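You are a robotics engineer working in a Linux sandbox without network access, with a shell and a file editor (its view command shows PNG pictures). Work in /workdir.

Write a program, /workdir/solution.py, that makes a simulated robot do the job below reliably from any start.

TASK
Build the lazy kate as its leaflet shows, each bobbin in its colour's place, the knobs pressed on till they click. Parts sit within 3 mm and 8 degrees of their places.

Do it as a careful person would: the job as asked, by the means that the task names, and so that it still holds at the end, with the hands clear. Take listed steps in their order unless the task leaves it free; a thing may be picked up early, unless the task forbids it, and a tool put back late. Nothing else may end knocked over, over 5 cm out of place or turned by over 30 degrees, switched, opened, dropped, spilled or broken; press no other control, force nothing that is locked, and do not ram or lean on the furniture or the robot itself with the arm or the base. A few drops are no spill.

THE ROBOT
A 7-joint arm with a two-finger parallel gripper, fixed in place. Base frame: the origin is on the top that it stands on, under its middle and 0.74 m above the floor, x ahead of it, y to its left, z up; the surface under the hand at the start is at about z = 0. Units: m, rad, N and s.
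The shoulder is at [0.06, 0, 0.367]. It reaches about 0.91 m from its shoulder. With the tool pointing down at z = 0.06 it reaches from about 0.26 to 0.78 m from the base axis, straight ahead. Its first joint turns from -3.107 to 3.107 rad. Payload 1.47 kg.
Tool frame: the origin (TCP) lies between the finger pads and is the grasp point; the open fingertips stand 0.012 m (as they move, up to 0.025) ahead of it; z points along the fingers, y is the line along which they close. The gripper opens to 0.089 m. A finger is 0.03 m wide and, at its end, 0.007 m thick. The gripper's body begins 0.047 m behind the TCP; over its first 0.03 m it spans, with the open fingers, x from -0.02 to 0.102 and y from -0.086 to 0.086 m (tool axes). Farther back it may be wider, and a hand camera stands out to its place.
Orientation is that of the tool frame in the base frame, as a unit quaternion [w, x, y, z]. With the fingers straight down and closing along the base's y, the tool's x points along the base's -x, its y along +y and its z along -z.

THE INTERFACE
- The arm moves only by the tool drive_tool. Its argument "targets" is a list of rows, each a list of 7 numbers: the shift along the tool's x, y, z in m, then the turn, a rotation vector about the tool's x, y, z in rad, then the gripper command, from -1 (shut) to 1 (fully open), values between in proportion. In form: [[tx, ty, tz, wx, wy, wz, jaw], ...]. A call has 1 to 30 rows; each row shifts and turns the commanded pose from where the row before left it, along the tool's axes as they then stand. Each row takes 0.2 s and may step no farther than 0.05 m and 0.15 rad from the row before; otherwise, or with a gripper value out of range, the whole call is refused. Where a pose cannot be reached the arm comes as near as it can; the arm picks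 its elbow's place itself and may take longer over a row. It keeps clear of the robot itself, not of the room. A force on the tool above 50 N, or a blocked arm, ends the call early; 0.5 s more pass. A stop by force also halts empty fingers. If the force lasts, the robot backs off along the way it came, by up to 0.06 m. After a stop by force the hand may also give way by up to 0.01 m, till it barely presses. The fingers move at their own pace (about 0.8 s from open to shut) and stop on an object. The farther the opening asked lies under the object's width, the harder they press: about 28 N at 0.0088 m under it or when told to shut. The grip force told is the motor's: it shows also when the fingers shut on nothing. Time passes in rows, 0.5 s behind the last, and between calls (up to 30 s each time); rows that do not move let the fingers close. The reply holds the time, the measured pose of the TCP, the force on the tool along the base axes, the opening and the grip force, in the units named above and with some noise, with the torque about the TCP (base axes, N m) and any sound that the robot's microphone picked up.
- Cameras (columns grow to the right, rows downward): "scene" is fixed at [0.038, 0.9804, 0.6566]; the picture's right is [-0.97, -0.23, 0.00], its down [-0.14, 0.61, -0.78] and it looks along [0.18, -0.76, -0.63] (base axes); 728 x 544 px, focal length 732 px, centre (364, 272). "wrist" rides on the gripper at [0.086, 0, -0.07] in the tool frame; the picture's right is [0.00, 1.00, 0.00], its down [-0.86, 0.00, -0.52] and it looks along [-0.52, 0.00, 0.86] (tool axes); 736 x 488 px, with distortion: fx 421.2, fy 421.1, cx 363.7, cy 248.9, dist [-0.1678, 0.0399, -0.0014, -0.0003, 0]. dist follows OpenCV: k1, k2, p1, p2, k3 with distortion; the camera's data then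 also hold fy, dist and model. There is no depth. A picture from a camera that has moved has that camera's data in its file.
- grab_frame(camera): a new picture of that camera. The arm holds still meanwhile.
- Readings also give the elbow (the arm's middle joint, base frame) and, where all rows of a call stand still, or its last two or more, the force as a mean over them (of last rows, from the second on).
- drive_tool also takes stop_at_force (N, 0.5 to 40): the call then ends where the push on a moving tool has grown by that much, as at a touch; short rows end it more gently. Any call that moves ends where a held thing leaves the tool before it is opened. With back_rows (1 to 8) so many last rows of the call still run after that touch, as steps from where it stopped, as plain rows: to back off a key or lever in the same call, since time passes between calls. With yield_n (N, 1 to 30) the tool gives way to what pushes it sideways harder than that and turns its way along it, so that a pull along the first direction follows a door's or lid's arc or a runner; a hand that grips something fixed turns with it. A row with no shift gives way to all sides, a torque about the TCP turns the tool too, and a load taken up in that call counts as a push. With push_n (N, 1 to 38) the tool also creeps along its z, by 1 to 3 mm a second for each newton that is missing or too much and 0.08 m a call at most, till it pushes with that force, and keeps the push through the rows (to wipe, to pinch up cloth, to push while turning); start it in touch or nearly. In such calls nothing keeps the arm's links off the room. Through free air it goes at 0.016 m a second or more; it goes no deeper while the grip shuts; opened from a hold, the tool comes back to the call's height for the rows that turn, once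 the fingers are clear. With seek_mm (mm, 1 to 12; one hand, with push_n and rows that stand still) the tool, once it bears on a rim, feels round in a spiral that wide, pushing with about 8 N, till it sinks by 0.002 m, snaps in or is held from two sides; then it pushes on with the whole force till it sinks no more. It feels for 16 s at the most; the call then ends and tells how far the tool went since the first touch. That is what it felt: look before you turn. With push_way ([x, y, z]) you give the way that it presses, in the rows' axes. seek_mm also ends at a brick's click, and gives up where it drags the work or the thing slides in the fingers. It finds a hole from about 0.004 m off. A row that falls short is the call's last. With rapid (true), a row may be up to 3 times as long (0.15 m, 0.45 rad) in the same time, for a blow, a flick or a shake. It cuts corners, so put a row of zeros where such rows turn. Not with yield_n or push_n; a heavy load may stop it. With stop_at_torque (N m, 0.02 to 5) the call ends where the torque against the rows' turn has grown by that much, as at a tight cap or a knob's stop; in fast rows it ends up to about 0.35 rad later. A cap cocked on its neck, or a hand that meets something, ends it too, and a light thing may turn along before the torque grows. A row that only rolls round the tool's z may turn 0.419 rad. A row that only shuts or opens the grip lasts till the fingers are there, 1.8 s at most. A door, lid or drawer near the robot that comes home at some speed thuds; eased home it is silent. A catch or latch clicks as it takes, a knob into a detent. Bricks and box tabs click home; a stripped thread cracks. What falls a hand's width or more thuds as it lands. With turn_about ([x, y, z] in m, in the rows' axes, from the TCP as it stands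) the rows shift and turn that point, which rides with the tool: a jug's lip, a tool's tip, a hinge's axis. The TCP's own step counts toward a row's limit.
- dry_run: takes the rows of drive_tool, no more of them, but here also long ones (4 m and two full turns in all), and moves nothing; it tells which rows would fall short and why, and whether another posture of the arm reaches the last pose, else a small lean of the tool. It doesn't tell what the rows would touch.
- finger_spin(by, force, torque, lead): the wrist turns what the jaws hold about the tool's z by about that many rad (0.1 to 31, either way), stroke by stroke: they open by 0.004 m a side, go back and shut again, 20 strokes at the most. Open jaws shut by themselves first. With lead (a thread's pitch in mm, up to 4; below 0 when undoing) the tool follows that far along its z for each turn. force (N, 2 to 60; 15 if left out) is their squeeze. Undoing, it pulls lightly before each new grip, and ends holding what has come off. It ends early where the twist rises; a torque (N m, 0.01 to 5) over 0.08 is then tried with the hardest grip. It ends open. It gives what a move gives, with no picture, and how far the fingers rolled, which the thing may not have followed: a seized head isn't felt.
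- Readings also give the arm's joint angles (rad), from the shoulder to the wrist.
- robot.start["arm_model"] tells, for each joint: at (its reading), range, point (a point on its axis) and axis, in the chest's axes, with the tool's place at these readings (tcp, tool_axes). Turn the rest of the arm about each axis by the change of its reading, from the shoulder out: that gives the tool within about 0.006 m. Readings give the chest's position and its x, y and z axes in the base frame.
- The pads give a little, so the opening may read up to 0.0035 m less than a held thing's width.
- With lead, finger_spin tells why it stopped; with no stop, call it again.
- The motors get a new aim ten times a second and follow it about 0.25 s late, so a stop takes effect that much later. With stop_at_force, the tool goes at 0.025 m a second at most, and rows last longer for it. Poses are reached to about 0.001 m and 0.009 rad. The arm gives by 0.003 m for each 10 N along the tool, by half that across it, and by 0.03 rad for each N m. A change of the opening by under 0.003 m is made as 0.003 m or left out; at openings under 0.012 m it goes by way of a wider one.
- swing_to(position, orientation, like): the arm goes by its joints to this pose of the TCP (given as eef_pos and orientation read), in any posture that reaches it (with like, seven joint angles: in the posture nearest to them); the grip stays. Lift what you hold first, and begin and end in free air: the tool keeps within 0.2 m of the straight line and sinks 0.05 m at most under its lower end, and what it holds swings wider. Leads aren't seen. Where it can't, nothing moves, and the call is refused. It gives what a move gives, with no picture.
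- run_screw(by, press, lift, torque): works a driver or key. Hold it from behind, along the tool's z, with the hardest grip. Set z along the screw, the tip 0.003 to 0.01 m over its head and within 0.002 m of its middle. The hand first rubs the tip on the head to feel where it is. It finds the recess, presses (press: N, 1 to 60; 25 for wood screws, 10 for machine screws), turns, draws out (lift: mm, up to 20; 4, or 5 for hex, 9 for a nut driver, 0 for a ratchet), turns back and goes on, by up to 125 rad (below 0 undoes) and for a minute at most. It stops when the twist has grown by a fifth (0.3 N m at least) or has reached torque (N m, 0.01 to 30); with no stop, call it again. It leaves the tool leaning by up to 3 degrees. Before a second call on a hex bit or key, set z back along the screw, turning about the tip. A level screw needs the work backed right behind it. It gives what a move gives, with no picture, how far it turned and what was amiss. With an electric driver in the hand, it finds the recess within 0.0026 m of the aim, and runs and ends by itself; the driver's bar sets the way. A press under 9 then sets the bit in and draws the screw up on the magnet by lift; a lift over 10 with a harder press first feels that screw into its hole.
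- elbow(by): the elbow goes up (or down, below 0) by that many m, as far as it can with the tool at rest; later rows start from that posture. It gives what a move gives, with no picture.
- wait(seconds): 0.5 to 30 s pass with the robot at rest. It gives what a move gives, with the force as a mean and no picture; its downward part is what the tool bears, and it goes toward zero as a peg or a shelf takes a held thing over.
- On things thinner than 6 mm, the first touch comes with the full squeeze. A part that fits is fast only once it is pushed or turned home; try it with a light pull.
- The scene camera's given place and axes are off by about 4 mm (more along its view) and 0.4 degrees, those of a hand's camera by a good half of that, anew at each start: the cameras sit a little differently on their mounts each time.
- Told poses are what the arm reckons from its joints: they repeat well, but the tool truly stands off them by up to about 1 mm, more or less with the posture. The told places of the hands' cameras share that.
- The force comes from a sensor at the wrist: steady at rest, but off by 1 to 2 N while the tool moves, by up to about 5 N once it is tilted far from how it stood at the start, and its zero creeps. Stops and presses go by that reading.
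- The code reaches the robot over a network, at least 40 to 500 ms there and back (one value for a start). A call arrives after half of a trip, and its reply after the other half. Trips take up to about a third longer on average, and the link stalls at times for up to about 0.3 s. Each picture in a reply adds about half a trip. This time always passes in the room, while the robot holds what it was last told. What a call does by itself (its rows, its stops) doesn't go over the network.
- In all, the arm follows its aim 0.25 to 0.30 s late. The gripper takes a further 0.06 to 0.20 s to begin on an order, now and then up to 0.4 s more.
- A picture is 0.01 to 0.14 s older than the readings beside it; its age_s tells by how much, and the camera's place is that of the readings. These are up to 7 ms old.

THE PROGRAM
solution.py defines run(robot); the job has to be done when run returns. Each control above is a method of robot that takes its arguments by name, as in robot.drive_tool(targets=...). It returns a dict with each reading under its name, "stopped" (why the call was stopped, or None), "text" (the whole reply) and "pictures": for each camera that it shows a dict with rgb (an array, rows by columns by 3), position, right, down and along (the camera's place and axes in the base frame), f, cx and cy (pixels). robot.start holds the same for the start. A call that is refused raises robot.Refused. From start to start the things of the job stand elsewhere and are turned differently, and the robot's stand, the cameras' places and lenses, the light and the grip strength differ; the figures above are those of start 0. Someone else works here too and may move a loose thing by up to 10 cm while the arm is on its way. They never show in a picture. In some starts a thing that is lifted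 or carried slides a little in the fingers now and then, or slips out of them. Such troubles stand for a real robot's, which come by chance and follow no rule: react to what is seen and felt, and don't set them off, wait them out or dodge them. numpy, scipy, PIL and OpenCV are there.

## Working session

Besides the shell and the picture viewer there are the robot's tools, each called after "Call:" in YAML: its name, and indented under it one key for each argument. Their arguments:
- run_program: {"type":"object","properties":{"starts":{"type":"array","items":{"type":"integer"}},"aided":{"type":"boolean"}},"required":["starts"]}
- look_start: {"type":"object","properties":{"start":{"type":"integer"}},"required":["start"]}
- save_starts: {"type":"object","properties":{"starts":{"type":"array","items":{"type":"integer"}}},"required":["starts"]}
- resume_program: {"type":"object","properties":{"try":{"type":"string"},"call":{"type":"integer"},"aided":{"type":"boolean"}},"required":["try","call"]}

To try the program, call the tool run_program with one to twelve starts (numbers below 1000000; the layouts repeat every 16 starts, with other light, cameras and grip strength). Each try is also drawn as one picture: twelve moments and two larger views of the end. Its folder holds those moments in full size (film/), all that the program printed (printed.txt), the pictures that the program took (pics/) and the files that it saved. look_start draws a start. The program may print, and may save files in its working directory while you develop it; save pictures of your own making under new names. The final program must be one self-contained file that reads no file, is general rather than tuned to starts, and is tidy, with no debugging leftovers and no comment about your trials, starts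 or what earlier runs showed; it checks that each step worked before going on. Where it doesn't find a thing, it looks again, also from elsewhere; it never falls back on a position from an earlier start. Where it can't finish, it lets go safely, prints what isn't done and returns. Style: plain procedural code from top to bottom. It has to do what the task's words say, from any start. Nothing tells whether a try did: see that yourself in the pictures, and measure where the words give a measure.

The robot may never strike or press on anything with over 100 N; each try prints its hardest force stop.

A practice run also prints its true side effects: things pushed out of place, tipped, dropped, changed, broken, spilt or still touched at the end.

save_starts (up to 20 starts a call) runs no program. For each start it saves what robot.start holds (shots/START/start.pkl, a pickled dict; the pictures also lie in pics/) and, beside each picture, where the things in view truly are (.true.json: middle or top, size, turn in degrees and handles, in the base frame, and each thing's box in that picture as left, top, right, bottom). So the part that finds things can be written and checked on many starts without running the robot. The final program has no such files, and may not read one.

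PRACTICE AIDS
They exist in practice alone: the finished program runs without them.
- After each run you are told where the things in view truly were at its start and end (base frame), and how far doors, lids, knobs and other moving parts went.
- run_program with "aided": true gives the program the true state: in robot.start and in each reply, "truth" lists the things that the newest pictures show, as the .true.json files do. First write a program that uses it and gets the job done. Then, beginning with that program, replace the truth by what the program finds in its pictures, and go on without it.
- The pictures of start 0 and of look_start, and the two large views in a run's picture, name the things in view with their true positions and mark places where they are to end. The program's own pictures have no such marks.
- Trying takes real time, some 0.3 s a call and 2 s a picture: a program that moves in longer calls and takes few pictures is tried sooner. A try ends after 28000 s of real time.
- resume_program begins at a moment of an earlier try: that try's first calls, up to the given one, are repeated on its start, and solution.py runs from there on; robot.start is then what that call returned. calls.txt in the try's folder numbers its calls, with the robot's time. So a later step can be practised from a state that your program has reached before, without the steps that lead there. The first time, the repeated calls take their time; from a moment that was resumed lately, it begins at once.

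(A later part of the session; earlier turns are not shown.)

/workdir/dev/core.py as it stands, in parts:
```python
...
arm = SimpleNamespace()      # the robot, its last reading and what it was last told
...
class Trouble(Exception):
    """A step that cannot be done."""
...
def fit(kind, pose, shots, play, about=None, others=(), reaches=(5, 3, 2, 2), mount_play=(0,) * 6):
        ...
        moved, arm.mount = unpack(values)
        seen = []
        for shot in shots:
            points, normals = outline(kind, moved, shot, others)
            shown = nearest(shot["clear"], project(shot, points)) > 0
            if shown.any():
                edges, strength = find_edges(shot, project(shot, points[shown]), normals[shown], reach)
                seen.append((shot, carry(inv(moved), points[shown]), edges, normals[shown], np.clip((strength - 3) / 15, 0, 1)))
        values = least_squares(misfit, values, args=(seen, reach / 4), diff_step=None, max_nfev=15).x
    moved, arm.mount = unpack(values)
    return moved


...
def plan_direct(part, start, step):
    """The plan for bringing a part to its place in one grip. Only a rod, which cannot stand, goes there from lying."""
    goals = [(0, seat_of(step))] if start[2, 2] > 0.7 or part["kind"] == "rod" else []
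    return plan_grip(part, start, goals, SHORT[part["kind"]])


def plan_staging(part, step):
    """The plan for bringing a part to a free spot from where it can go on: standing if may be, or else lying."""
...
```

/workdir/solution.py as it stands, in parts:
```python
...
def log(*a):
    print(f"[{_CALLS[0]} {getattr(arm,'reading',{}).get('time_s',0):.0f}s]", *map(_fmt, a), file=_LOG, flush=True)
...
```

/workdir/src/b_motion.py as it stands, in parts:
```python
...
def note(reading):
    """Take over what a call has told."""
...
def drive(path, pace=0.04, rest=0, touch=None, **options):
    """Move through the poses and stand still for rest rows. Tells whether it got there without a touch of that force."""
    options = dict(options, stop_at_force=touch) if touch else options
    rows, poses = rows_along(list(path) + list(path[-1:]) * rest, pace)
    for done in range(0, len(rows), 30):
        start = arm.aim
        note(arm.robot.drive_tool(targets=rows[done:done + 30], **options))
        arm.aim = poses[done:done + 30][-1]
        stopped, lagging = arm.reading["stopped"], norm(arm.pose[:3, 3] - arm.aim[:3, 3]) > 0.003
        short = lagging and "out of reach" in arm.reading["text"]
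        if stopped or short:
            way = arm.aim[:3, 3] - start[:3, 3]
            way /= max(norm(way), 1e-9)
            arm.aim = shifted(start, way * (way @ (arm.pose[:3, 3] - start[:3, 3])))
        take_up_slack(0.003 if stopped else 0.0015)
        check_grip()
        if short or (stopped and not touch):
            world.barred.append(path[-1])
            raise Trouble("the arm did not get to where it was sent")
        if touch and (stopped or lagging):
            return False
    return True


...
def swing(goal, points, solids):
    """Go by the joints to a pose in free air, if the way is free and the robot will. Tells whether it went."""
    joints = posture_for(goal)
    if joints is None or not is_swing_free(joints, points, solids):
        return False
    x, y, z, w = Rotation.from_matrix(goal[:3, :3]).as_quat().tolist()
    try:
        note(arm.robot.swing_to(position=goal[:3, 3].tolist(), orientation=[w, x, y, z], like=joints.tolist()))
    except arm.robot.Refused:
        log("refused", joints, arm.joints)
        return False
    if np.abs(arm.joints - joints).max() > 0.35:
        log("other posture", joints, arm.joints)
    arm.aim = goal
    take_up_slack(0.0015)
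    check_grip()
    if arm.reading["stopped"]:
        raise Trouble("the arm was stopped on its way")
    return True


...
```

```bash
cd /workdir && cat src/d_stray.py src/e_plan.py
```

```text
# ---------------------------------------------------------------- finding things anew

# How a loose part can rest: the height of its middle, its axis's angle from upright and its roll about that axis.
RESTS = {"rod": [(0.0066, 93, 0)], "disc": [(0.004, 0, 0), (0.013, 25, 0)], "bobbin": [(0.05, 0, 0), (0.029, 90, 0)],
         "knob": [(0.0125, 0, 0), (0.012, 90, 0), (0.011, 180, 0)],
         "guide": [(0.058, 0, 0), (0.008, 90, 90), (0.01, 88, 0)]}
STRAY_MATCH = {"bobbin": 0.42, "disc": 0.5, "knob": 0.5, "rod": 0.52, "guide": 0.55}
NEARBY, LEVEL_PLAY = level_grid(0.012, 0.001), (0.003, 0.003, 0, 0, 0, 0.015)


def resting_poses(kind, rest, count):
    """A part resting so above the origin, turned in count ways if that makes a difference."""
    height, pitch, roll = rest
    pose = frame(Z * height, turn(Y * pitch * DEG) @ turn(Z * roll * DEG)) @ frame(-Z * HEIGHT[kind] / 2)
    count = count if pitch % 180 else 16 if kind == "guide" else 1
    return [standing(0, 0, 0, yaw) @ pose for yaw in np.linspace(0, 2 * np.pi, count, endpoint=False)]


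def blocking(thing):
    """The solids that may hide a thing."""
    return solids_of(other for other in world.things if other is not thing and other is not arm.held
                     and norm(other["pose"][:3, 3] - thing["pose"][:3, 3]) < 0.25)


def locate(thing, shots, shifts=NEARBY, play=LEVEL_PLAY):
    """A thing's pose, measured anew near where it is believed to be; None if it is not seen there."""
    kind, others = thing["kind"], blocking(thing)
    pose = shifted(thing["pose"], shifts[match(kind, thing["pose"], shots, shifts, others).argmax()])
    pose = fit(kind, pose, shots, play, frame(pose[:3, 3]), others)
    score = match(kind, pose, shots, others=others)[0]
    log("locate", kind, score, (pose - thing["pose"])[:3, 3] * 1000)
    stayed = kind in PARTS and norm((pose - thing["pose"])[:3, 3]) < 0.003
    return pose if score > GOOD_MATCH[kind] * (0.7 if stayed else 1) else None


def sight(part, shots, shifts=NEARBY, play=LEVEL_PLAY):
    """Like locate, but with a closer look from several sides before the part is taken to be gone."""
    pose = locate(part, shots, shifts, play) if shots else None
    if pose is None:
        pose = locate(part, look_round(middle_of(part), NEAR, (-60, 10, 80)), shifts, play)
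    return pose


def move_along(support, pose):
    """Give the base or a tray a new pose, and take along what stands on it."""
    back, half = inv(support["pose"]), SUPPORTS[support["kind"]][0]
    for thing in world.things:
        if np.all(np.abs((back @ thing["pose"])[:2, 3]) < half):
            thing["pose"] = pose @ back @ thing["pose"]


def follow(support):
    """Measure the base or a tray anew, searching for it if it has been moved. Gives the pictures of it."""
    kind, top = support["kind"], BASE_TOP if support is world.base else TRAY_RIM
    for _ in range(2):
        shots = look_round(carry(support["pose"], Z * 0.04), MIDDLING, (-70, 0, 70), 0, 0.22)
        pose = locate(support, shots, level_grid(0.004, 0.001))
        if pose is not None:
            move_along(support, pose)
            return shots
        shots += look_round(support["pose"][:3, 3], FAR, (-50, 50), -10, HIGH)
        found = scan_flat(kind, top, shots, yaw_of(support["pose"]) + np.arange(-87, 90, 3) * DEG, 4)
        pose = best_fit(kind, [pose for _, pose in found if norm((pose - support["pose"])[:3, 3]) < 0.16], shots)
        if pose is not None:
            move_along(support, pose)
    raise Trouble(f"the {kind} was not found again")


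def unexplained(shot):
    """The picture without the edges of the fingers and of the things that are known."""
    eye, keep = camera_of(shot)[:3, 3], cv2.erode(shot["clear"], np.ones((7, 7), np.uint8))
    solids = [solid for thing in world.things for solid in posed(SHAPES[thing["kind"]], thing["pose"])]
    for solid in solids:
        points, ways = edge_points(dict(solid, edges="top foot sides" if solid["half"][2] else "top"), eye)
        shown = ~hidden(points, eye, solids) & ((points - eye) @ shot["told"][:3, 2] > 0.05)
        ways *= max(solid["half"].max() / 22, 0.0013)
        strokes = np.stack([project(shot, points - ways), project(shot, points + ways)], axis=1)
        cv2.polylines(keep, np.rint(strokes[shown]).astype(np.int32), False, 0, 4)
    return dict(shot, edges=shot["edges"] * keep)


def lean(kind, pose, shots, eye):
    """Refine a pose that looks right from the eye, letting the part lie higher and lean on something."""
    random = np.random.default_rng(0)
    for scale in (1, 0.6, 0.35, 0.2):
        middle = middle_of(dict(kind=kind, pose=pose))
        ray = (eye - middle) / (eye - middle)[2]
        shifts = scale * random.normal(size=(300, 5)) @ np.vstack([0.002 * np.eye(3), 0.015 * ray, 0.005 * pose[:3, 2]])
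        turns = scale * random.normal(size=(50, 3)) * (0.17, 0.17, 0.07)
        shifts[0] = turns[0] = 0
        tries = [swivelled(pose, middle, vector) for vector in turns]
        scores = np.array([match(kind, tried, shots, shifts) for tried in tries])
        row, column = np.unravel_index(scores.argmax(), scores.shape)
        pose = shifted(tries[row], shifts[column])
    return fit(kind, pose, shots, (0.002, 0.002, 0.002, 0.05, 0.05, 0.05), frame(middle), reaches=(3, 2))


def is_borne(kind, pose):
    """Whether a part in this pose would rest on something."""
    points = skin(posed(SHAPES[kind], pose))
    return points[:, 2].min() < 0.008 or clearance(points, surroundings()) < 0.008


def strays(kind, shots, centre, reach, step, count):
    """Scores and poses, the best first, of an unknown part that stands, lies or leans near the centre."""
    shots, found = [unexplained(shot) for shot in shots], []
    for rest, shot in product(RESTS[kind], shots):
        poses = resting_poses(kind, rest, max(int(2.4 * HEIGHT[kind] / step), 12))
        for pose in search(kind, poses, [shot], centre, reach, step, count):
            middle = middle_of(dict(kind=kind, pose=pose))
            flat = fit(kind, pose, shots, LEVEL_PLAY, frame(middle), reaches=(3, 2))
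            leaning = lean(kind, pose, shots, camera_of(shot)[:3, 3])
            middle = middle_of(dict(kind=kind, pose=leaning))
            reverse = fit(kind, swivelled(leaning, middle, leaning[:3, 0] * np.pi), shots, LEVEL_PLAY, frame(middle), reaches=(3, 2))
            for handicap, pose in ((0, flat), (0.05, leaning), (0.06, reverse)):
                if not is_taken(kind, pose) and is_borne(kind, pose) and (pose[2, 2] > -0.3 or kind == "knob"):
                    found.append((match(kind, pose, shots, others=blocking(dict(pose=pose)))[0] - handicap, pose))
    return sorted(found, key=lambda entry: -entry[0])


def hunt(kind):
    """Look for the missing parts of a kind: where one was last seen, then farther and farther from there."""
    start = world.last_seen.get(kind, world.base["pose"][:3, 3]) * [1, 1, 0]
    centres = [np.r_[SHOULDER, 0] + turn(Z * azimuth * DEG) @ X * radius
               for radius, step in ((0.3, 50), (0.56, 28)) for azimuth in range(-100, 101, step)]
    for centre in [start] + sorted(centres, key=lambda centre: norm(centre - start)):
        if not is_missing(kind):
            return
        examined = []
        for score, rough in strays(kind, look_round(centre, FAR, (-60, 10, 80), 0, 0.22), centre, 0.22, 0.003, 2):
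            place = middle_of(dict(kind=kind, pose=rough))
            if is_missing(kind) and score > 0.3 and len(examined) < 4 and all(norm(place - other) > 0.025 for other in examined):
                examined.append(place)
                shots = look_round(place, NEAR + HEIGHT[kind] / 3, (-70, 0, 70))
                found = strays(kind, shots, place, 0.02, 0.0016, 1)
                log("stray", kind, score, place * 1000, [f"{s:.2f}/{np.arccos(min(p[2, 2], 1)) / DEG:.0f}" for s, p in found[:6]])
                if found and found[0][0] > STRAY_MATCH[kind]:
                    add_part(kind, found[0][1], shots)
    if is_missing(kind):
        raise Trouble(f"a {kind} was not found")


# ---------------------------------------------------------------- choosing a grip

# Grips, the best first: the height on the part's axis that the pads take, how far behind the fingertips that lies,
# and the hand's turn about the part. Across the guide's ring the pads have to stay below it.
GRIPS = {"rod": [(0.12, 0.02, 0), (0.09, 0.003, 0), (0.067, 0.004, 0), (0.05, 0.004, 0), (0.135, 0.004, 0), (0.005, 0.005, 0)],
         "disc": [(0.007, 0.0055, 0), (0.007, 0.003, 0)],
         "bobbin": [(0.09, 0.018, 0), (0.06, 0.014, 0)],
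         "knob": [(0.018, 0.015, 0), (0.018, 0.01, 0), (0.018, 0.005, 0), (0.012, 0.001, 0), (0.007, 0.001, 0)],
         "guide": [(0.079, 0.018, 90), (0.08, 0.016, 0), (0.09, 0.008, 0), (0.07, 0.005, 90), (0.07, 0.005, 0)]}
TILTS = [0] + [side * tilt for tilt in (5, 10, 15, 20, 30, 38, 45, 52, 60, 90, 120, 128, 135, 142, 150) for side in (-1, 1)]
ASIDES = (0, -0.006, 0.006, -0.011, 0.011)       # how far from the pads' middle the part may sit
# Ways to touch a thing with the shut fingers: their tilt, and how far from their ends' middle it is touched.
TOUCHES = [(0, 0), (0, -0.011), (0, 0.011)] + [(side * tilt, side * 0.014) for tilt in (8, 16, 30, 45) for side in (-1, 1)]
# How far short of its seat a part may be let go, to slide the rest: the palm cannot follow a disc down its rod.
SHORT = {"rod": (0,), "disc": (0.066,), "bobbin": (0,), "knob": (0,), "guide": (0, 0.006, 0.012)}
RELEASE_GAP = 0.004
NO_PLAN = (np.inf, None, None, None)


def hold_for(kind, height, depth, spin, tilt, aside):
    """The part's pose in the tool's frame for a grip."""
    axes = hand_axes(spin * DEG, tilt * DEG)
    return inv(frame(Z * height - axes @ [aside, 0, fingertip(WIDTH[kind]) - depth], axes))


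def spins_of(kind):
    """The turns about its own axis that make no difference to a part."""
    return [standing(0, 0, 0, angle * DEG) for angle in range(0, 360, 180 if kind == "guide" else 15)]


def reach_cost(tool):
    """How awkward it is for the arm to bring the tool straight down to this pose and up again."""
    if tool[2, 2] > -0.48 or any(norm(tool - barred) < 0.05 for barred in world.barred):
        return np.inf
    return max(strain(tool), strain(shifted(tool, Z * 0.06)))


def crowding(part, pose, hold, gap, solids):
    """How tight it is for the hand, opened by the gap, to come straight down to a part in this pose.

    A grip is chosen with room to spare, so that it still serves if the part sits a little otherwise in the fingers.
    """
    tool, width, held = pose @ inv(hold), WIDTH[part["kind"]], part is arm.held
    closing, points = carry(tool, pads_skin(width, gap)), carry(tool, hand_skin(width + 2 * gap))
    low = np.vstack([closing, points[points[:, 2] < max(BASE_TOP, points[:, 2].min()) + 0.001]])
    if (low[:, 2] - ground(low)).min() < (0 if held else 0.0008) or not is_forearm_free(tool, solids):
        return np.inf
    own, room = solids_of([dict(part, pose=pose)]), 2 * clearance(closing, solids, 0.0055)
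    for rise in (0, 0.015, 0.04, 0.08):
        room = clearance(points + Z * rise, solids + COLUMNS, room)
        room = room if held else min(room, 6 * clearance(points + Z * rise, own, 0.002))
        if room < (0 if held else 0.002):
            return np.inf
    return ((0.011 - room) / 0.0045) ** 2


def cheapest(part, options, limit=np.inf):
    """Of options (extra cost, the part's pose, hold, gap) the best under the limit, with its whole cost in front."""
    best, around = NO_PLAN, (surroundings(part), surroundings(part, world.base))
    ranked = [(extra + reach_cost(pose @ inv(hold)), pose, hold, gap) for extra, pose, hold, gap in options]
    for cost, pose, hold, gap in sorted(ranked, key=first):
        if cost < min(best[0], limit):
            over_base = ground((pose @ inv(hold))[None, :3, 3])[0] == BASE_TOP
            best = min(best, (cost + crowding(part, pose, hold, gap, around[int(over_base)]), pose, hold, gap), key=first)
    return best


def plan_placing(part, hold, seat, shorts=(0,), limit=np.inf):
    """The best way to bring a part, held so, to a seat: the cost, and the part's pose where it is let go."""
    return cheapest(part, [(rank / 2, shifted(seat @ spin, Z * short), hold, RELEASE_GAP)
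                           for spin, (rank, short) in product(spins_of(part["kind"]), enumerate(shorts))], limit)[:2]


def plan_grip(part, start, goals, shorts=(0,)):
    """The best way to take a part from the start pose to one of the goals, each given with a cost of its own.

    Gives the whole cost, the hold, the fingers' gap and the goal.
    """
    kind, best = part["kind"], NO_PLAN
    options = [(rank / 2 + abs(tilt) / 8 + abs(aside) * 120, (*grip, tilt, aside))
               for (rank, grip), tilt, aside in product(enumerate(GRIPS[kind]), TILTS, ASIDES)]
    for cost, grip in sorted(options):
        if goals and cost + goals[0][0] + 0.3 < best[0]:
            hold = hold_for(kind, *grip)
            taking, _, taken, gap = cheapest(part, [(cost + extra, start, hold @ spin, gap) for spin in spins_of(kind)
                                                    for gap, extra in ((0.009, 0), (0.004, 0.6))], best[0] - goals[0][0])
            for extra, goal in goals:
                if taking + extra < best[0]:
                    placing = plan_placing(part, hold, goal, shorts, best[0] - taking - extra)[0]
                    best = min(best, (taking + extra + placing, taken, gap, goal), key=first)
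    return best


def open_places(part):
    """Places on the trays and on the table between the known things, the most open and the handiest first."""
    solids, grid = surroundings(part), level_grid(0.7, 0.025)
    amid = np.vstack([skin(solids_of(all_of("tray") + all_of("leaflet")), 0.3)[:, :2], SHOULDER])
    amid = cv2.convexHull(amid.astype(np.float32))
    places = [place for place in grid + np.outer(ground(grid), Z) if place[2] < BASE_TOP
              and 0.25 < norm(place[:2] - SHOULDER) < 0.6 and cv2.pointPolygonTest(amid, tuple(place[:2]), True) > 0.03]
    places.sort(key=lambda place: abs(norm(place[:2] - SHOULDER) - 0.42) / 25 - clearance(place[None] + Z * 0.1, solids, 0.1))
    kept = []
    for place in places:
        if len(kept) < 10 and all(norm(place - other) > 0.06 for other in kept) and clearance(place[None], solids) > 0.025:
            kept.append(place)
    return kept


def free_spots(part, pitch):
    """Poses, with their costs, in which a part can rest in the open with its axis so many degrees from upright."""
    kind, solids, spots = part["kind"], surroundings(part), []
    for (rank, place), rest, yaw in product(enumerate(open_places(part)), RESTS[kind], (180, -125, 125, 0)):
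        spot = standing(*place, azimuth_of(place) + yaw * DEG) @ resting_poses(kind, rest, 1)[0]
        points = skin(posed(SHAPES[kind], spot))
        wanted = abs(rest[1] - pitch) < 5 and (pitch or yaw == 180 or kind == "guide")
        if wanted and np.ptp(ground(points)) == 0 and clearance(points + Z * 0.008, solids) > 0.007:
            spots.append((rank / 4, spot))
    return spots


def plan_touch(part, way=np.zeros(3)):
    """The cost and the tool's pose for setting the shut fingertips on a part's top and going this way from there."""
    points, middle = skin(solids_of([part]), 0.003), middle_of(part)[:2]
    top = np.r_[middle, points[norm(points[:, :2] - middle, axis=1) < 0.008, 2].max()]
    solids, best = surroundings(part), (np.inf, None)
    for (tilt, aside), heading in product(TOUCHES, range(0, 360, 15)):
        axes = hand_axes(heading * DEG, tilt * DEG)
        tool = frame(top - axes @ [aside, 0, fingertip(0)], axes)
        cost = reach_cost(tool) + abs(tilt) / 8 + abs(aside) * 100
        if cost < best[0] and is_forearm_free(tool, solids):
            hand = carry(tool, hand_skin(0))
            room = min(clearance(hand + shift, solids + COLUMNS, 0.01) for shift in (Z * 0.001, Z * 0.02, way))
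            if room > 0.001 and hand[:, 2].min() > top[2] - 0.002:
                best = min(best, (cost + (0.01 - room) * 800, tool), key=first)
    return best


def plan_drag(part):
    """The cost, the tool's pose and the way for sliding a part away from what is round it and towards the open."""
    points, solids, places = skin(solids_of([part]), 0.004) + Z * 0.001, surroundings(part), open_places(part)
    ways = [turn(Z * angle * DEG) @ X * 0.03 for angle in range(0, 360, 15)]
    ways.sort(key=lambda way: norm(places - middle_of(part) - way, axis=1).min() / 3
              - sum(clearance(points + way * share, solids, 0.02) for share in (0.2, 0.6, 1)))
    return min(((cost + rank, tool, way) for rank, way in enumerate(ways[:8]) for cost, tool in [plan_touch(part, way)]), key=first)
```

```bash
cd /workdir && cat src/f_handle.py src/g_job.py; cat dev/debug.py
```

```text
# ---------------------------------------------------------------- handling

def centred(hold):
    """The hold with the part midway between the pads, wherever the parts held so far were seen to sit."""
    return shifted(hold, Y * (np.median(arm.middles or 0) - hold[1, 3]))


def measure_hold(shots):
    """How the part sits in the fingers: as it did if it is not seen well, or nearly so, or plainly slid and swivelled."""
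    kind, pads = arm.held["kind"], frame([0, 0, fingertip(arm.opening) - 0.012])
    views = [dict(shot, told=inv(shot["tool"]) @ shot["told"], load=[]) for shot in shots]
    holds, shifts = [arm.hold], level_grid(0.004, 0.0005) * [1, 0.5, 0]
    for angles, play in (([0], (0.001, 0.0004, 0.0005, 0.004, 0.008, 0)), (range(-20, 21), (0.002, 0.0004, 0.002, 0.004, 0.02, 0))):
        tries = [pads @ frame(axes=turn(Y * angle * DEG)) @ inv(pads) @ holds[-1] for angle in angles]
        scores = np.array([match(kind, hold, views, shifts) - 4 * norm(shifts, axis=1) - abs(angle) / 200
                           for hold, angle in zip(tries, angles)])
        row, column = np.unravel_index(scores.argmax(), scores.shape)
        holds.append(fit(kind, shifted(tries[row], shifts[column]), views, play, pads, reaches=(3, 2, 2)))
        shifts = level_grid(0.014, 0.001)[:, [0, 2, 1]]
    kept, slid = holds[1:]
    log("hold", *[f"{match(kind, hold, views)[0]:.2f} {np.round((hold - arm.hold)[:3, 3] * 1000, 1)} "
                  f"{turn_vector(hold[:3, :3] @ arm.hold[:3, :3].T)[1] / DEG:.1f}" for hold in (kept, slid)])
    scores = [GOOD_MATCH[kind], match(kind, kept, views)[0], match(kind, slid, views)[0] - 0.08]
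    return holds[np.argmax(scores)]


def hover_over(tool, part):
    """The tool pose raised till the fingertips are clear above the part."""
    top = skin(solids_of([part]))[:, 2].max()
    return shifted(tool, Z * (top + 0.022 - carry(tool, hand_skin(WIDTH[part["kind"]]))[:, 2].min()))


def lower(depth, pace, touch):
    """Go straight down by the depth. Tells whether that went without a touch."""
    return drive([shifted(arm.aim, -Z * depth)], pace, touch=touch)


def take(part, hold, gap):
    """Pick a part up with the given hold, after a last look at it."""
    kind = part["kind"]
    order_jaws(WIDTH[kind] + 2 * gap)
    travel(hover_over(part["pose"] @ inv(hold), part))
    pose = locate(part, [snap()])
    if pose is None:
        world.barred.append(part["pose"] @ inv(hold))
        raise Trouble(f"a {kind} is not where it was")
    part["pose"], tool = pose, pose @ inv(hold)
    drive([hover_over(tool, part)])
    if not drive([tool], 0.005, touch=6) and norm(arm.pose[:3, 3] - tool[:3, 3]) > 0.002:
        world.barred.append(tool)
        raise Trouble(f"the hand met something on its way to a {kind}")
    settle(tool, Z * fingertip(WIDTH[kind]))
    arm.hold = centred(inv(arm.pose) @ pose)
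    set_jaws(0)
    if abs(arm.opening - WIDTH[kind]) > 0.007:
        set_jaws(WIDTH[kind] + 2 * gap)
        raise Trouble(f"the fingers missed a {kind}")
    arm.held, arm.mishaps = part, 0
    part.pop("dropped", None)
    drive([shifted(arm.aim, Z * 0.035)], 0.01)


def let_go(pose):
    """Open the fingers a little, leaving the part in this pose, and lift them clear of it."""
    part, arm.held = arm.held, None
    top = dict(part, pose=arm.pose @ arm.hold)
    part["pose"] = pose
    set_jaws(WIDTH[part["kind"]] + 2 * RELEASE_GAP)
    drive([hover_over(arm.aim, top)], 0.015)


def set_down(spot):
    """Stand or lay the held part on a free spot."""
    _, pose = plan_placing(arm.held, arm.hold, spot)
    if pose is None:
        raise Trouble(f"a {arm.held['kind']} cannot be set down in this grip")
    travel(shifted(pose, Z * 0.035) @ inv(arm.hold))
    if lower(0.02, 0.005, 4):
        lower(0.03, 0.002, 2)
    let_go(pose)


def unload():
    """Lower whatever is in the fingers, as it is, onto the most open place, and leave it there."""
    part, place = arm.held, open_places(arm.held)[0]
    over = from_polar([azimuth_of(place), norm(place[:2] - SHOULDER), 0.2, *to_polar(arm.aim)[3:]])
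    foot = carry(over, arm.hold[:3, 3])
    travel(shifted(over, (place - foot) * [1, 1, 0]))
    lower(0.19, 0.004, 3)
    if part:
        part["pose"], arm.held = standing(*place, yaw_of(arm.pose @ arm.hold)), None
    set_jaws(arm.opening + 0.016)
    drive([shifted(arm.aim, Z * 0.12)], 0.015)


def touch_top(part, tool):
    """Bring the shut fingertips down on a part's top, where it is to be felt with the tool in this pose."""
    if tool is None:
        raise Trouble(f"the fingers cannot get at a {part['kind']}")
    order_jaws(0)
    travel(shifted(tool, Z * 0.02))
    if lower(0.035, 0.003, 3):
        raise Trouble(f"a {part['kind']} was not felt in its place")


def press(part, forces):
    """Press on a part's top, harder each time, till it clicks."""
    touch_top(part, plan_touch(part)[1])
    for force in forces:
        if not arm.clicked:
            lower(0.028, 0.001, force)
            log("pressed", force, arm.clicked, (carry(arm.pose, Z * fingertip(0)) - part["pose"][:3, 3]) * 1000, arm.force)
    drive([shifted(arm.aim, Z * 0.03)], 0.01)


def draw_out(part):
    """Slide a low part that cannot be gripped where it lies into the open, with the fingertips on its top."""
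    if part["pose"][2, 2] * HEIGHT[part["kind"]] > 0.07:
        raise Trouble(f"the fingers cannot get at a {part['kind']}")
    _, tool, way = plan_drag(part)
    touch_top(part, tool)
    drive([shifted(arm.aim, way)], 0.003, push_n=5, push_way=(-Z @ tool[:3, :3]).tolist())
    drive([shifted(arm.aim, Z * 0.05)], 0.01)
    part["pose"] = shifted(part["pose"], way)


# ---------------------------------------------------------------- putting parts in their places

RIM_GIVE = 0.0008     # how far a foot that misses seems to sink into the rim


def next_probe(misses):
    """The most promising offset from where the mate seems to be, given the offsets that missed it."""
    offsets = level_grid(0.006, 0.00025)
    belief = (1 + (norm(offsets, axis=1) / 0.0011) ** 2) ** -2
    for miss in misses:
        belief *= 1 - 0.9 * np.exp(-(norm(offsets - miss, axis=1) / 0.0008) ** 4)
    return offsets[cv2.GaussianBlur(belief.reshape(2 * [int(len(belief) ** 0.5)]), (0, 0), 1.5).argmax()]


def feel_in(entry, bite, tries):
    """Lower the held part's foot through the entry pose by the bite, trying round about where it meets the rim."""
    misses, above = [], 0.02
    for _ in range(tries):
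        log("  aim", next_probe(misses) * 1000)
        settle(shifted(entry, next_probe(misses) + Z * above) @ inv(arm.hold), arm.hold[:3, 3])
        through = lower(above + bite, 0.002, 3)
        offset = (arm.pose @ arm.hold)[:3, 3] - entry[:3, 3]
        log("probe", through, offset * 1000)
        if through or offset[2] < -0.7 * bite:
            return True
        misses.append(offset * [1, 1, 0])
        above = 0.004
        drive([shifted(arm.aim, Z * (above - min(offset[2], 0)))])
        if abs(offset[2] + RIM_GIVE) > 0.002:
            ray = arm.hold[:3, 3] - CAMERA_PLACE
            arm.hold = shifted(arm.hold, -ray * (offset[2] + RIM_GIVE) / min(arm.pose[2, :3] @ ray, -0.5 * norm(ray)))
            misses = []
        arm.hold = centred(measure_hold([snap()]))
    return False


def seat_of(step):
    kind, place = step
    return world.base["pose"] @ frame([*(SOCKET if kind == "guide" else HOLES[place]), SEAT_HEIGHT[kind]])


def beside(tool, shift):
    """The tool's pose shifted by as much of the shift as there is room for."""
    points, solids = load_skin(arm.opening), surroundings(arm.held)
    poses = [shifted(tool, shift * share) for share in (1, 0.7, 0.4)]
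    return next((pose for pose in poses if strain(pose) < np.inf and is_free(pose, points, solids, 0.008)), tool)


def aim_at(step):
    """Bring the held part over its place and measure both. Gives its seat, its entry and how far short it stops."""
    kind, place = step
    _, pose = plan_placing(arm.held, arm.hold, seat_of(step), SHORT[kind])
    if pose is None:
        raise Trouble(f"a {kind} cannot be brought to its place in this grip")
    spin = inv(seat_of(step)) @ pose
    short, spin = round(spin[2, 3], 4), frame(axes=spin[:3, :3])
    rise = (BASE_TOP if kind in HOLDERS else SEAT_HEIGHT["rod"] + HEIGHT["rod"]) - SEAT_HEIGHT[kind]
    tool, shots = shifted(pose, Z * (rise - short + 0.025)) @ inv(arm.hold), []
    for side in (-1, 1):
        travel(beside(tool, tool[:3, :3] @ [-0.025, side * 0.05, 0] * [1, 1, 0]))
        shots.append(snap())
    hold = measure_hold(shots)
    arm.middles.append(hold[1, 3])
    arm.hold = centred(hold)
    base = locate(world.base, shots, level_grid(0.004, 0.001), (0.002, 0.002, 0, 0, 0, 0.01))
    if base is None:
        follow(world.base)
    else:
        move_along(world.base, base)
    seat = seat_of(step) @ spin
    entry = shifted(seat, Z * rise)
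    if kind not in HOLDERS:
        rod = locate(world.built["rod", place], shots, np.zeros((1, 3)), (0.0005, 0.0005, 0.0005, 0.02, 0.02, 0))
        if rod is not None:
            entry[:2, 3] = carry(rod, Z * HEIGHT["rod"])[:2]
    return seat, entry, short


def put(step):
    """Put the held part in its place. It is let go only when it is felt to have gone in."""
    part, (kind, place) = arm.held, step
    for tries in (4, 10, 14):
        seat, entry, short = aim_at(step)
        travel(shifted(entry, Z * 0.024) @ inv(arm.hold))
        if feel_in(entry, min(entry[2, 3] - seat[2, 3] - (short or 0.003), 0.018), tries):
            rest = (arm.pose @ arm.hold)[2, 3] - seat[2, 3] - (short or -0.012)
            if rest > 0.001:
                lower(rest, 0.004, 7)
            above = (arm.pose @ arm.hold)[2, 3] - seat[2, 3]
            log("down", ((arm.pose @ arm.hold)[:3, 3] - seat[:3, 3]) * 1000)
            if above < short + 0.008:
                let_go(seat)
                world.built[step] = part
                if kind == "disc":
                    drive([hover_over(arm.aim, world.built["rod", place])], 0.015)
                return
        drive([shifted(entry, Z * 0.024) @ inv(arm.hold)], 0.01)
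    raise Trouble(f"a {kind} did not go in")


# ---------------------------------------------------------------- the job

STEPS = [(kind, place) for kind in ("rod", "disc", "bobbin", "knob") for place in range(3)] + [("guide", 0)]
PLACE_NAMES = ("left", "middle", "right")
UP_AND_DOWN, SEAT_PLAY = np.outer(np.arange(-3, 16), Z) / 1000, (0.0005, 0.0005, 0.003, 0, 0, 0)
SEATED = 0.0022      # the most that a part may be seen to stand above its seat


def begin(robot):
    arm.robot, arm.held, arm.jaw, arm.clicked, arm.mishaps = robot, None, 1.0, False, 0
    arm.camera_places, arm.middles = [], []
    world.things, world.barred, world.last_seen = [], [], {}
    world.surveyed, world.built, world.done = False, {}, set()
    note(robot.start)
    arm.aim = arm.pose
    arm.model = {name: np.array(values) for name, values in robot.start["arm_model"].items()}
    arm.model.update(tool=arm.pose, point=arm.model["point"] + robot.start["chest position"])


def survey():
    """Find the base, the leaflet, the trays and the parts."""
    drive([shifted(arm.aim, Z * max(0.44 - arm.aim[2, 3], 0))])
    world.things, arm.mount = [], np.zeros(6)
    find_base()
    world.colours = read_leaflet()
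    for side in (-1, 1):
        tray, shots = find_tray(side)
        find_holders(tray, shots)
        for kind in ("bobbin", "disc", "knob"):
            find_parts(kind, shots, tray["pose"][:3, 3])
    for tray in all_of("tray"):
        if is_missing("rod") or is_missing("guide"):
            find_holders(tray, look_round(carry(tray["pose"], Z * 0.04), MIDDLING, (-100, -35, 35, 100), 10, 0.22))
    calibrate()
    world.surveyed = True


def loose(kind):
    return [part for part in all_of(kind) if not any(part is other for other in [arm.held, *world.built.values()])]


def verify(part, shots):
    """Measure a loose part anew, or strike it out if it is gone."""
    pose = sight(part, shots)
    if pose is None:
        forget(part)
    else:
        part["pose"] = pose


def review(step):
    """After a mishap: get the hand clear, give up a grip that has failed twice, and look what has moved."""
    rise_clear()
    arm.mishaps += 1
    if arm.jaw == -1 and arm.opening > 0.003 and (not arm.held or arm.mishaps > 1):
        unload()
    for part in loose(step[0]):
        if "dropped" in part and norm((part["dropped"] - seat_of(step))[:2, 3]) < 0.006:
            part["pose"], world.built[step] = seat_of(step), part
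    shots = [shot for support in [world.base] + all_of("tray") for shot in follow(support)]
    for kind in PARTS:
        for part in loose(kind):
            verify(part, [shot for shot in shots if norm((shot["told"] - part["pose"])[:2, 3]) < 0.4])


def choose(step):
    """The part for a step: of the bobbins the one of the place's colour, of the others the one most in the open."""
    kind, place = step
    for wanted in PARTS:
        hunt(wanted)
    if kind == "bobbin":
        hues = [hue_of(colour) for colour in world.colours[place:]]
        return min(permutations(loose(kind)),
                   key=lambda order: sum(norm(hue_of(part["colour"]) - hue) for part, hue in zip(order, hues)))[0]
    return min(loose(kind), key=lambda part: plan_direct(part, part["pose"], step)[0])


def plan_direct(part, start, step):
    """The plan for bringing a part to its place in one grip. Only a rod, which cannot stand, goes there from lying."""
    goals = [(0, seat_of(step))] if start[2, 2] > 0.7 or part["kind"] == "rod" else []
    return plan_grip(part, start, goals, SHORT[part["kind"]])


def plan_staging(part, step):
    """The plan for bringing a part to a free spot from where it can go on: standing if may be, or else lying."""
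    upright = free_spots(part, 0)
    plan, lying = plan_grip(part, part["pose"], upright), free_spots(part, 90)
    while plan[1] is None and lying:
        plan = plan_grip(part, part["pose"], lying)
        spot = plan[3]
        if spot is None:
            break
        if plan_direct(part, spot, step)[1] is None and plan_grip(part, spot, upright)[1] is None:
            plan, lying = NO_PLAN, [entry for entry in lying if entry[1] is not spot]
    return plan


def fetch(step):
    """Take the part for a step. One that lies badly for it is first stood up, laid anew or drawn into the open."""
    for _ in range(6):
        part = choose(step)
        cost, hold, gap, _ = plan_direct(part, part["pose"], step)
        log("plan", cost)
        if hold is not None:
            return take(part, hold, gap)
        cost, hold, gap, spot = plan_staging(part, step)
        log("stage", cost)
        if hold is None:
            draw_out(part)
        else:
            take(part, hold, gap)
            set_down(spot)
        verify(part, [snap()])
    raise Trouble(f"no grip on a {step[0]} was found")


def height_in_place(step, shots):
    """How far above its seat the step's part is seen to stand."""
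    part = world.built[step]
    pose = sight(part, shots, UP_AND_DOWN, SEAT_PLAY)
    if pose is None:
        del world.built[step]
        world.done.discard(step)
        forget(part)
        raise Trouble(f"a {step[0]} is not in its place")
    return pose[2, 3] - part["pose"][2, 3]


def do_step(step):
    """Put a part in its place, see that it is there, and press it home if it needs that."""
    kind = step[0]
    if step not in world.built:
        if not arm.held:
            fetch(step)
        arm.clicked = False
        put(step)
    height = height_in_place(step, [snap()])
    if kind == "knob" and not arm.clicked:
        press(world.built[step], (20, 30, 40))
        if not arm.clicked:
            raise Trouble("a knob did not click")
    elif kind != "knob" and height > SEATED:
        if kind in HOLDERS:
            press(world.built[step], (12,))
        if height_in_place(step, []) > SEATED:
            raise Trouble(f"a {kind} did not go all the way down")
    world.done.add(step)


def inspect():
    """Look at the finished kate from two sides."""
    shots = look_round(carry(world.base["pose"], Z * 0.08), MIDDLING, (-50, 50), -15, 0.25)
    for step in STEPS:
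        if step[0] in ("bobbin", "knob", "guide"):
            height_in_place(step, shots)


def run(robot):
    begin(robot)
    step, troubles = STEPS[0], []
    while not troubles or troubles.count(troubles[-1]) < 4 and len(troubles) < 20:
        try:
            if world.surveyed:
                review(step)
            else:
                survey()
            for step in STEPS:
                if step not in world.done:
                    log("STEP", step)
                    do_step(step)
            inspect()
            break
        except Trouble as trouble:
            print(f"Trouble: {trouble}.")
            log("TROUBLE", trouble)
            troubles.append((step, str(trouble)))
    with suppress(Trouble):
        if arm.held:
            rise_clear()
            unload()
    with suppress(Trouble):
        rise_clear()
    undone = [kind if kind == "guide" else f"{PLACE_NAMES[place]} {kind}" for kind, place in STEPS if (kind, place) not in world.done]
    print(f"Not done: {', '.join(undone)}." if undone else "The lazy kate is built.")


# ---- debugging hooks (never part of the final program)
import pickle as _pickle, time as _time
_LOG = open('log.txt', 'w'); _CALLS = [0]; _SHOTS = []
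def _fmt(v):
    if isinstance(v, np.ndarray): return str(np.round(v, 2).tolist())
    if isinstance(v, (float, np.floating)): return f'{v:.2f}'
    if isinstance(v, list): return '[' + ' '.join(map(_fmt, v)) + ']'
    return str(v).replace('\n', ' ')
def log(*a):
    print(f"[{_CALLS[0]} {getattr(arm,'reading',{}).get('time_s',0):.0f}s]", *map(_fmt, a), file=_LOG, flush=True)
class _Spy:
    def __init__(s, r): s.r = r; s.start = r.start; s.Refused = r.Refused
    def __getattr__(s, n):
        def call(**k):
            r = getattr(s.r, n)(**k)
            _CALLS[0] += 1
            if r.get('truth'): arm.truth = r['truth']
            odd = {a: b for a, b in r.items() if a not in _KNOWN and 'as much as was asked' not in str(b)}
            if odd: log('  !', n, odd)
            return r
        return call
_KNOWN = {'stopped','taken','stops so far','text','time_s','eef_pos','orientation','force','torque','gripper_width','grip_force','joint angles','elbow','chest position','chest axes','truth','pictures',"joints allow a turn about the tool's z of",'mean force'}
_begin = begin
def begin(robot): _begin(_Spy(robot))
_snap = snap
def snap():
    s = _snap(); s['call'] = _CALLS[0]
    _SHOTS.append(dict(call=_CALLS[0], opening=arm.opening, mount=arm.mount, held=arm.held and arm.held['kind'], hold=getattr(arm, 'hold', None),
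                       things=[dict(t) for t in world.things], pose=arm.pose, truth=getattr(arm, 'truth', None)))
    _pickle.dump(_SHOTS, open('shots.pkl', 'wb'))
    return s
_survey = survey
def survey():
    _survey(); log('mount', arm.mount * 1000)
    for t in world.things: log('  ', t['kind'], t['pose'][:3, 3] * 1000, yaw_of(t['pose']) / DEG)
_run = run
def run(robot):
    try: _run(robot)
    except Exception:
        import traceback; log('CRASH', traceback.format_exc()[-900:]); print('CRASH')
```

```bash
cd /workdir && cp -r src /tmp/src_v5 && cat dev/ed.py && python3 - <<'E'
import re
def sub(f, a, b):
    p='src/'+f; s=open(p).read(); assert s.count(a)==1,(f,a,s.count(a)); open(p,'w').write(s.replace(a,b))
sub('b_motion.py','''    if np.abs(arm.joints - joints).max() > 0.35:
        log("other posture", joints, arm.joints)
''','')
sub('g_job.py','''        cost, hold, gap, _ = plan_direct(part, part["pose"], step)
        log("plan", cost)
''','''        _, hold, gap, _ = plan_direct(part, part["pose"], step)
        log("plan", hold is not None)
''')
sub('g_job.py','''        cost, hold, gap, spot = plan_staging(part, step)
        log("stage", cost)
''','''        _, hold, gap, spot = plan_staging(part, step)
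        log("stage", hold is not None)
''')
sub('b_motion.py','''        note(arm.robot.drive_tool(targets=rows[done:done + 30], **options))
''','''        try:
            note(arm.robot.drive_tool(targets=rows[done:done + 30], **options))
        except arm.robot.Refused:
            raise Trouble("the robot refused a move") from None
''')
sub('c_vision.py','diff_step=None, ','')
E
cat > dev/build.py <<'E'
import ast,glob,sys
src=''.join(open(f).read() for f in sorted(glob.glob('/workdir/src/*.py')))
open('/workdir/dev/core.py','w').write(src)
if sys.argv[1:]:
    src+=''.join(open(f'/workdir/dev/{n}.py').read() for n in sys.argv[1:])
else:
    drop=set()
    for n in ast.walk(ast.parse(src)):
        if isinstance(n,ast.Expr) and isinstance(n.value,ast.Call) and getattr(n.value.func,'id','')=='log':
            drop|=set(range(n.lineno,n.end_lineno+1))
    src=''.join(l for i,l in enumerate(src.splitlines(True),1) if i not in drop)
    ast.parse(src)
open('/workdir/solution.py','w').write(src)
E
python3 dev/build.py && grep -n "log(" solution.py; wc solution.py; awk 'length>120{print FILENAME": "FNR": "length}' solution.py | wc -l;  awk 'length>120{print FNR": "length": "$0}' solution.py
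cat > dev/lint.py <<'E'
import ast,builtins
src=open('/workdir/solution.py').read(); t=ast.parse(src)
loads={n.id for n in ast.walk(t) if isinstance(n,ast.Name) and isinstance(n.ctx,ast.Load)}
top=set()
for n in t.body:
    if isinstance(n,(ast.FunctionDef,ast.ClassDef)): top.add(n.name)
    elif isinstance(n,(ast.Import,ast.ImportFrom)): top|={(a.asname or a.name) for a in n.names}
    elif isinstance(n,ast.Assign): top|={m.id for x in n.targets for m in ast.walk(x) if isinstance(m,ast.Name)}
print('unused top:',sorted(top-loads))
for f in t.body:
    if isinstance(f,ast.FunctionDef):
        st={n.id for n in ast.walk(f) if isinstance(n,ast.Name) and isinstance(n.ctx,ast.Store)}|{a.arg for n in ast.walk(f) if isinstance(n,ast.arguments) for a in n.args+([n.vararg] if n.vararg else [])+([n.kwarg] if n.kwarg else [])}|{n.name for n in ast.walk(f) if isinstance(n,(ast.FunctionDef,ast.ExceptHandler)) and n is not f and n.name}
        ld={n.id for n in ast.walk(f) if isinstance(n,ast.Name) and isinstance(n.ctx,ast.Load)}
        if st-ld-{'_'}: print(f.name,'unused',st-ld-{'_'})
        if ld-st-top-set(dir(builtins)): print(f.name,'undefined',ld-st-top-set(dir(builtins)))
        if st&top: print(f.name,'shadows',st&top)
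for ns in ('arm','world'):
    s={n.attr for n in ast.walk(t) if isinstance(n,ast.Attribute) and getattr(n.value,'id','')==ns and isinstance(n.ctx,ast.Store)}
    l={n.attr for n in ast.walk(t) if isinstance(n,ast.Attribute) and getattr(n.value,'id','')==ns and isinstance(n.ctx,ast.Load)}
    print(ns,'never read',s-l,'never set',l-s)
E
python3 dev/lint.py
```

```text
def sub(path, old, new, count=1):
    path='/workdir/'+path
    s=open(path).read()
    assert old in s, (path, old)
    open(path,'w').write(s.replace(old,new,count))
def between(path, a, b, new):
    path='/workdir/'+path
    s=open(path).read(); i=s.index(a); j=s.index(b,i) if b else len(s)
    open(path,'w').write(s[:i]+new+s[j:])
596:    logs = np.log(image + 25)
 1625 10100 78697 solution.py
28
102: 124:         block(both(0.110), both(0.125), both(0, TRAY_RIM), "top"), block(both(0.110), both(0.125), both(0, TRAY_FLOOR), "")]
110: 122:     "rod": [drum(0.004, 0, 0.022, edges="foot sides"), drum(0.009, 0.022, 0.03), drum(0.004, 0.03, 0.1415, edges="sides"),
131: 124: SHAPES.update({"filled " + holder: SHAPES[holder] + [solid for slot in SLOTS[holder] for solid in posed(SHAPES[kind], slot)]
139: 121: # The robot's own stand, with the margin that it keeps from it: plate, pedestal, the arm's column and the post behind it.
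171: 122:     return [solid for thing in things for solid in posed(SHAPES[thing["kind"]], thing["pose"]) if solid["half"].min() > 0]
371: 124:     found = least_squares(misfit, np.clip([azimuth, -0.2, 0, 2.3, 0, 1, twist], low, high), bounds=(low, high), max_nfev=40)
399: 121:     """Move through the poses and stand still for rest rows. Tells whether it got there without a touch of that force."""
478: 131:     return there[:, 2].min() > TRAY_FLOOR + margin and clearance(there, solids, margin) >= margin and is_forearm_free(pose, solids)
599: 126:     real, imag, power = (cv2.GaussianBlur(part.astype(np.float32), (0, 0), 0.8) for part in (square.real, square.imag, power))
634: 125:     """The points of a thing's outline that face the camera, fewer on edges seen end on, and their normals in the picture."""
638: 127:     shown = (np.diff(np.floor(np.cumsum(breadth)), prepend=0) > 0) & ~hidden(points, eye, solids + list(others) + shot["load"])
690: 128:                 seen.append((shot, carry(inv(moved), points[shown]), edges, normals[shown], np.clip((strength - 3) / 15, 0, 1)))
763: 123:         if (pose[2, 3] > lowest and to_polar(pose)[1] > 0.2 and strain(pose) < 1.8 and is_free(pose, points, solids, 0.025)
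764: 122:                 and clearance(carry(pose, points), COLUMNS) > 0.025 and not hidden(point[None], eye, PLATE + COLUMNS)[0]):
851: 127:     for radius, azimuths in ((0.42, (55, 20, -15, -50)), (0.55, (-75, -45, -15, 15, 45, 75)), (0.39, (100, 60, 0, -60, -100))):
1052: 133:             reverse = fit(kind, swivelled(leaning, middle, leaning[:3, 0] * np.pi), shots, LEVEL_PLAY, frame(middle), reaches=(3, 2))
1070: 129:             if is_missing(kind) and score > 0.3 and len(examined) < 4 and all(norm(place - other) > 0.025 for other in examined):
1084: 127: GRIPS = {"rod": [(0.12, 0.02, 0), (0.09, 0.003, 0), (0.067, 0.004, 0), (0.05, 0.004, 0), (0.135, 0.004, 0), (0.005, 0.005, 0)],
1089: 124: TILTS = [0] + [side * tilt for tilt in (5, 10, 15, 20, 30, 38, 45, 52, 60, 90, 120, 128, 135, 142, 150) for side in (-1, 1)]
1092: 123: TOUCHES = [(0, 0), (0, -0.011), (0, 0.011)] + [(side * tilt, side * 0.014) for tilt in (8, 16, 30, 45) for side in (-1, 1)]
1143: 122:             best = min(best, (cost + crowding(part, pose, hold, gap, around[int(over_base)]), pose, hold, gap), key=first)
1165: 121:                                                     for gap, extra in ((0.009, 0), (0.004, 0.6))], best[0] - goals[0][0])
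1180: 126:     places.sort(key=lambda place: abs(norm(place[:2] - SHOULDER) - 0.42) / 25 - clearance(place[None] + Z * 0.1, solids, 0.1))
1183: 123:         if len(kept) < 10 and all(norm(place - other) > 0.06 for other in kept) and clearance(place[None], solids) > 0.025:
1223: 132:     return min(((cost + rank, tool, way) for rank, way in enumerate(ways[:8]) for cost, tool in [plan_touch(part, way)]), key=first)
1234: 122:     """How the part sits in the fingers: as it did if it is not seen well, or nearly so, or plainly slid and swivelled."""
1238: 132:     for angles, play in (([0], (0.001, 0.0004, 0.0005, 0.004, 0.008, 0)), (range(-20, 21), (0.002, 0.0004, 0.002, 0.004, 0.02, 0))):
1624: 134:     undone = [kind if kind == "guide" else f"{PLACE_NAMES[place]} {kind}" for kind, place in STEPS if (kind, place) not in world.done]
unused top: ['run']
to_polar unused {'x', 'y'}
to_polar shadows {'lean'}
scan_flat shadows {'ground'}
arm never read {'force'} never set set()
world never read set() never set set()
```

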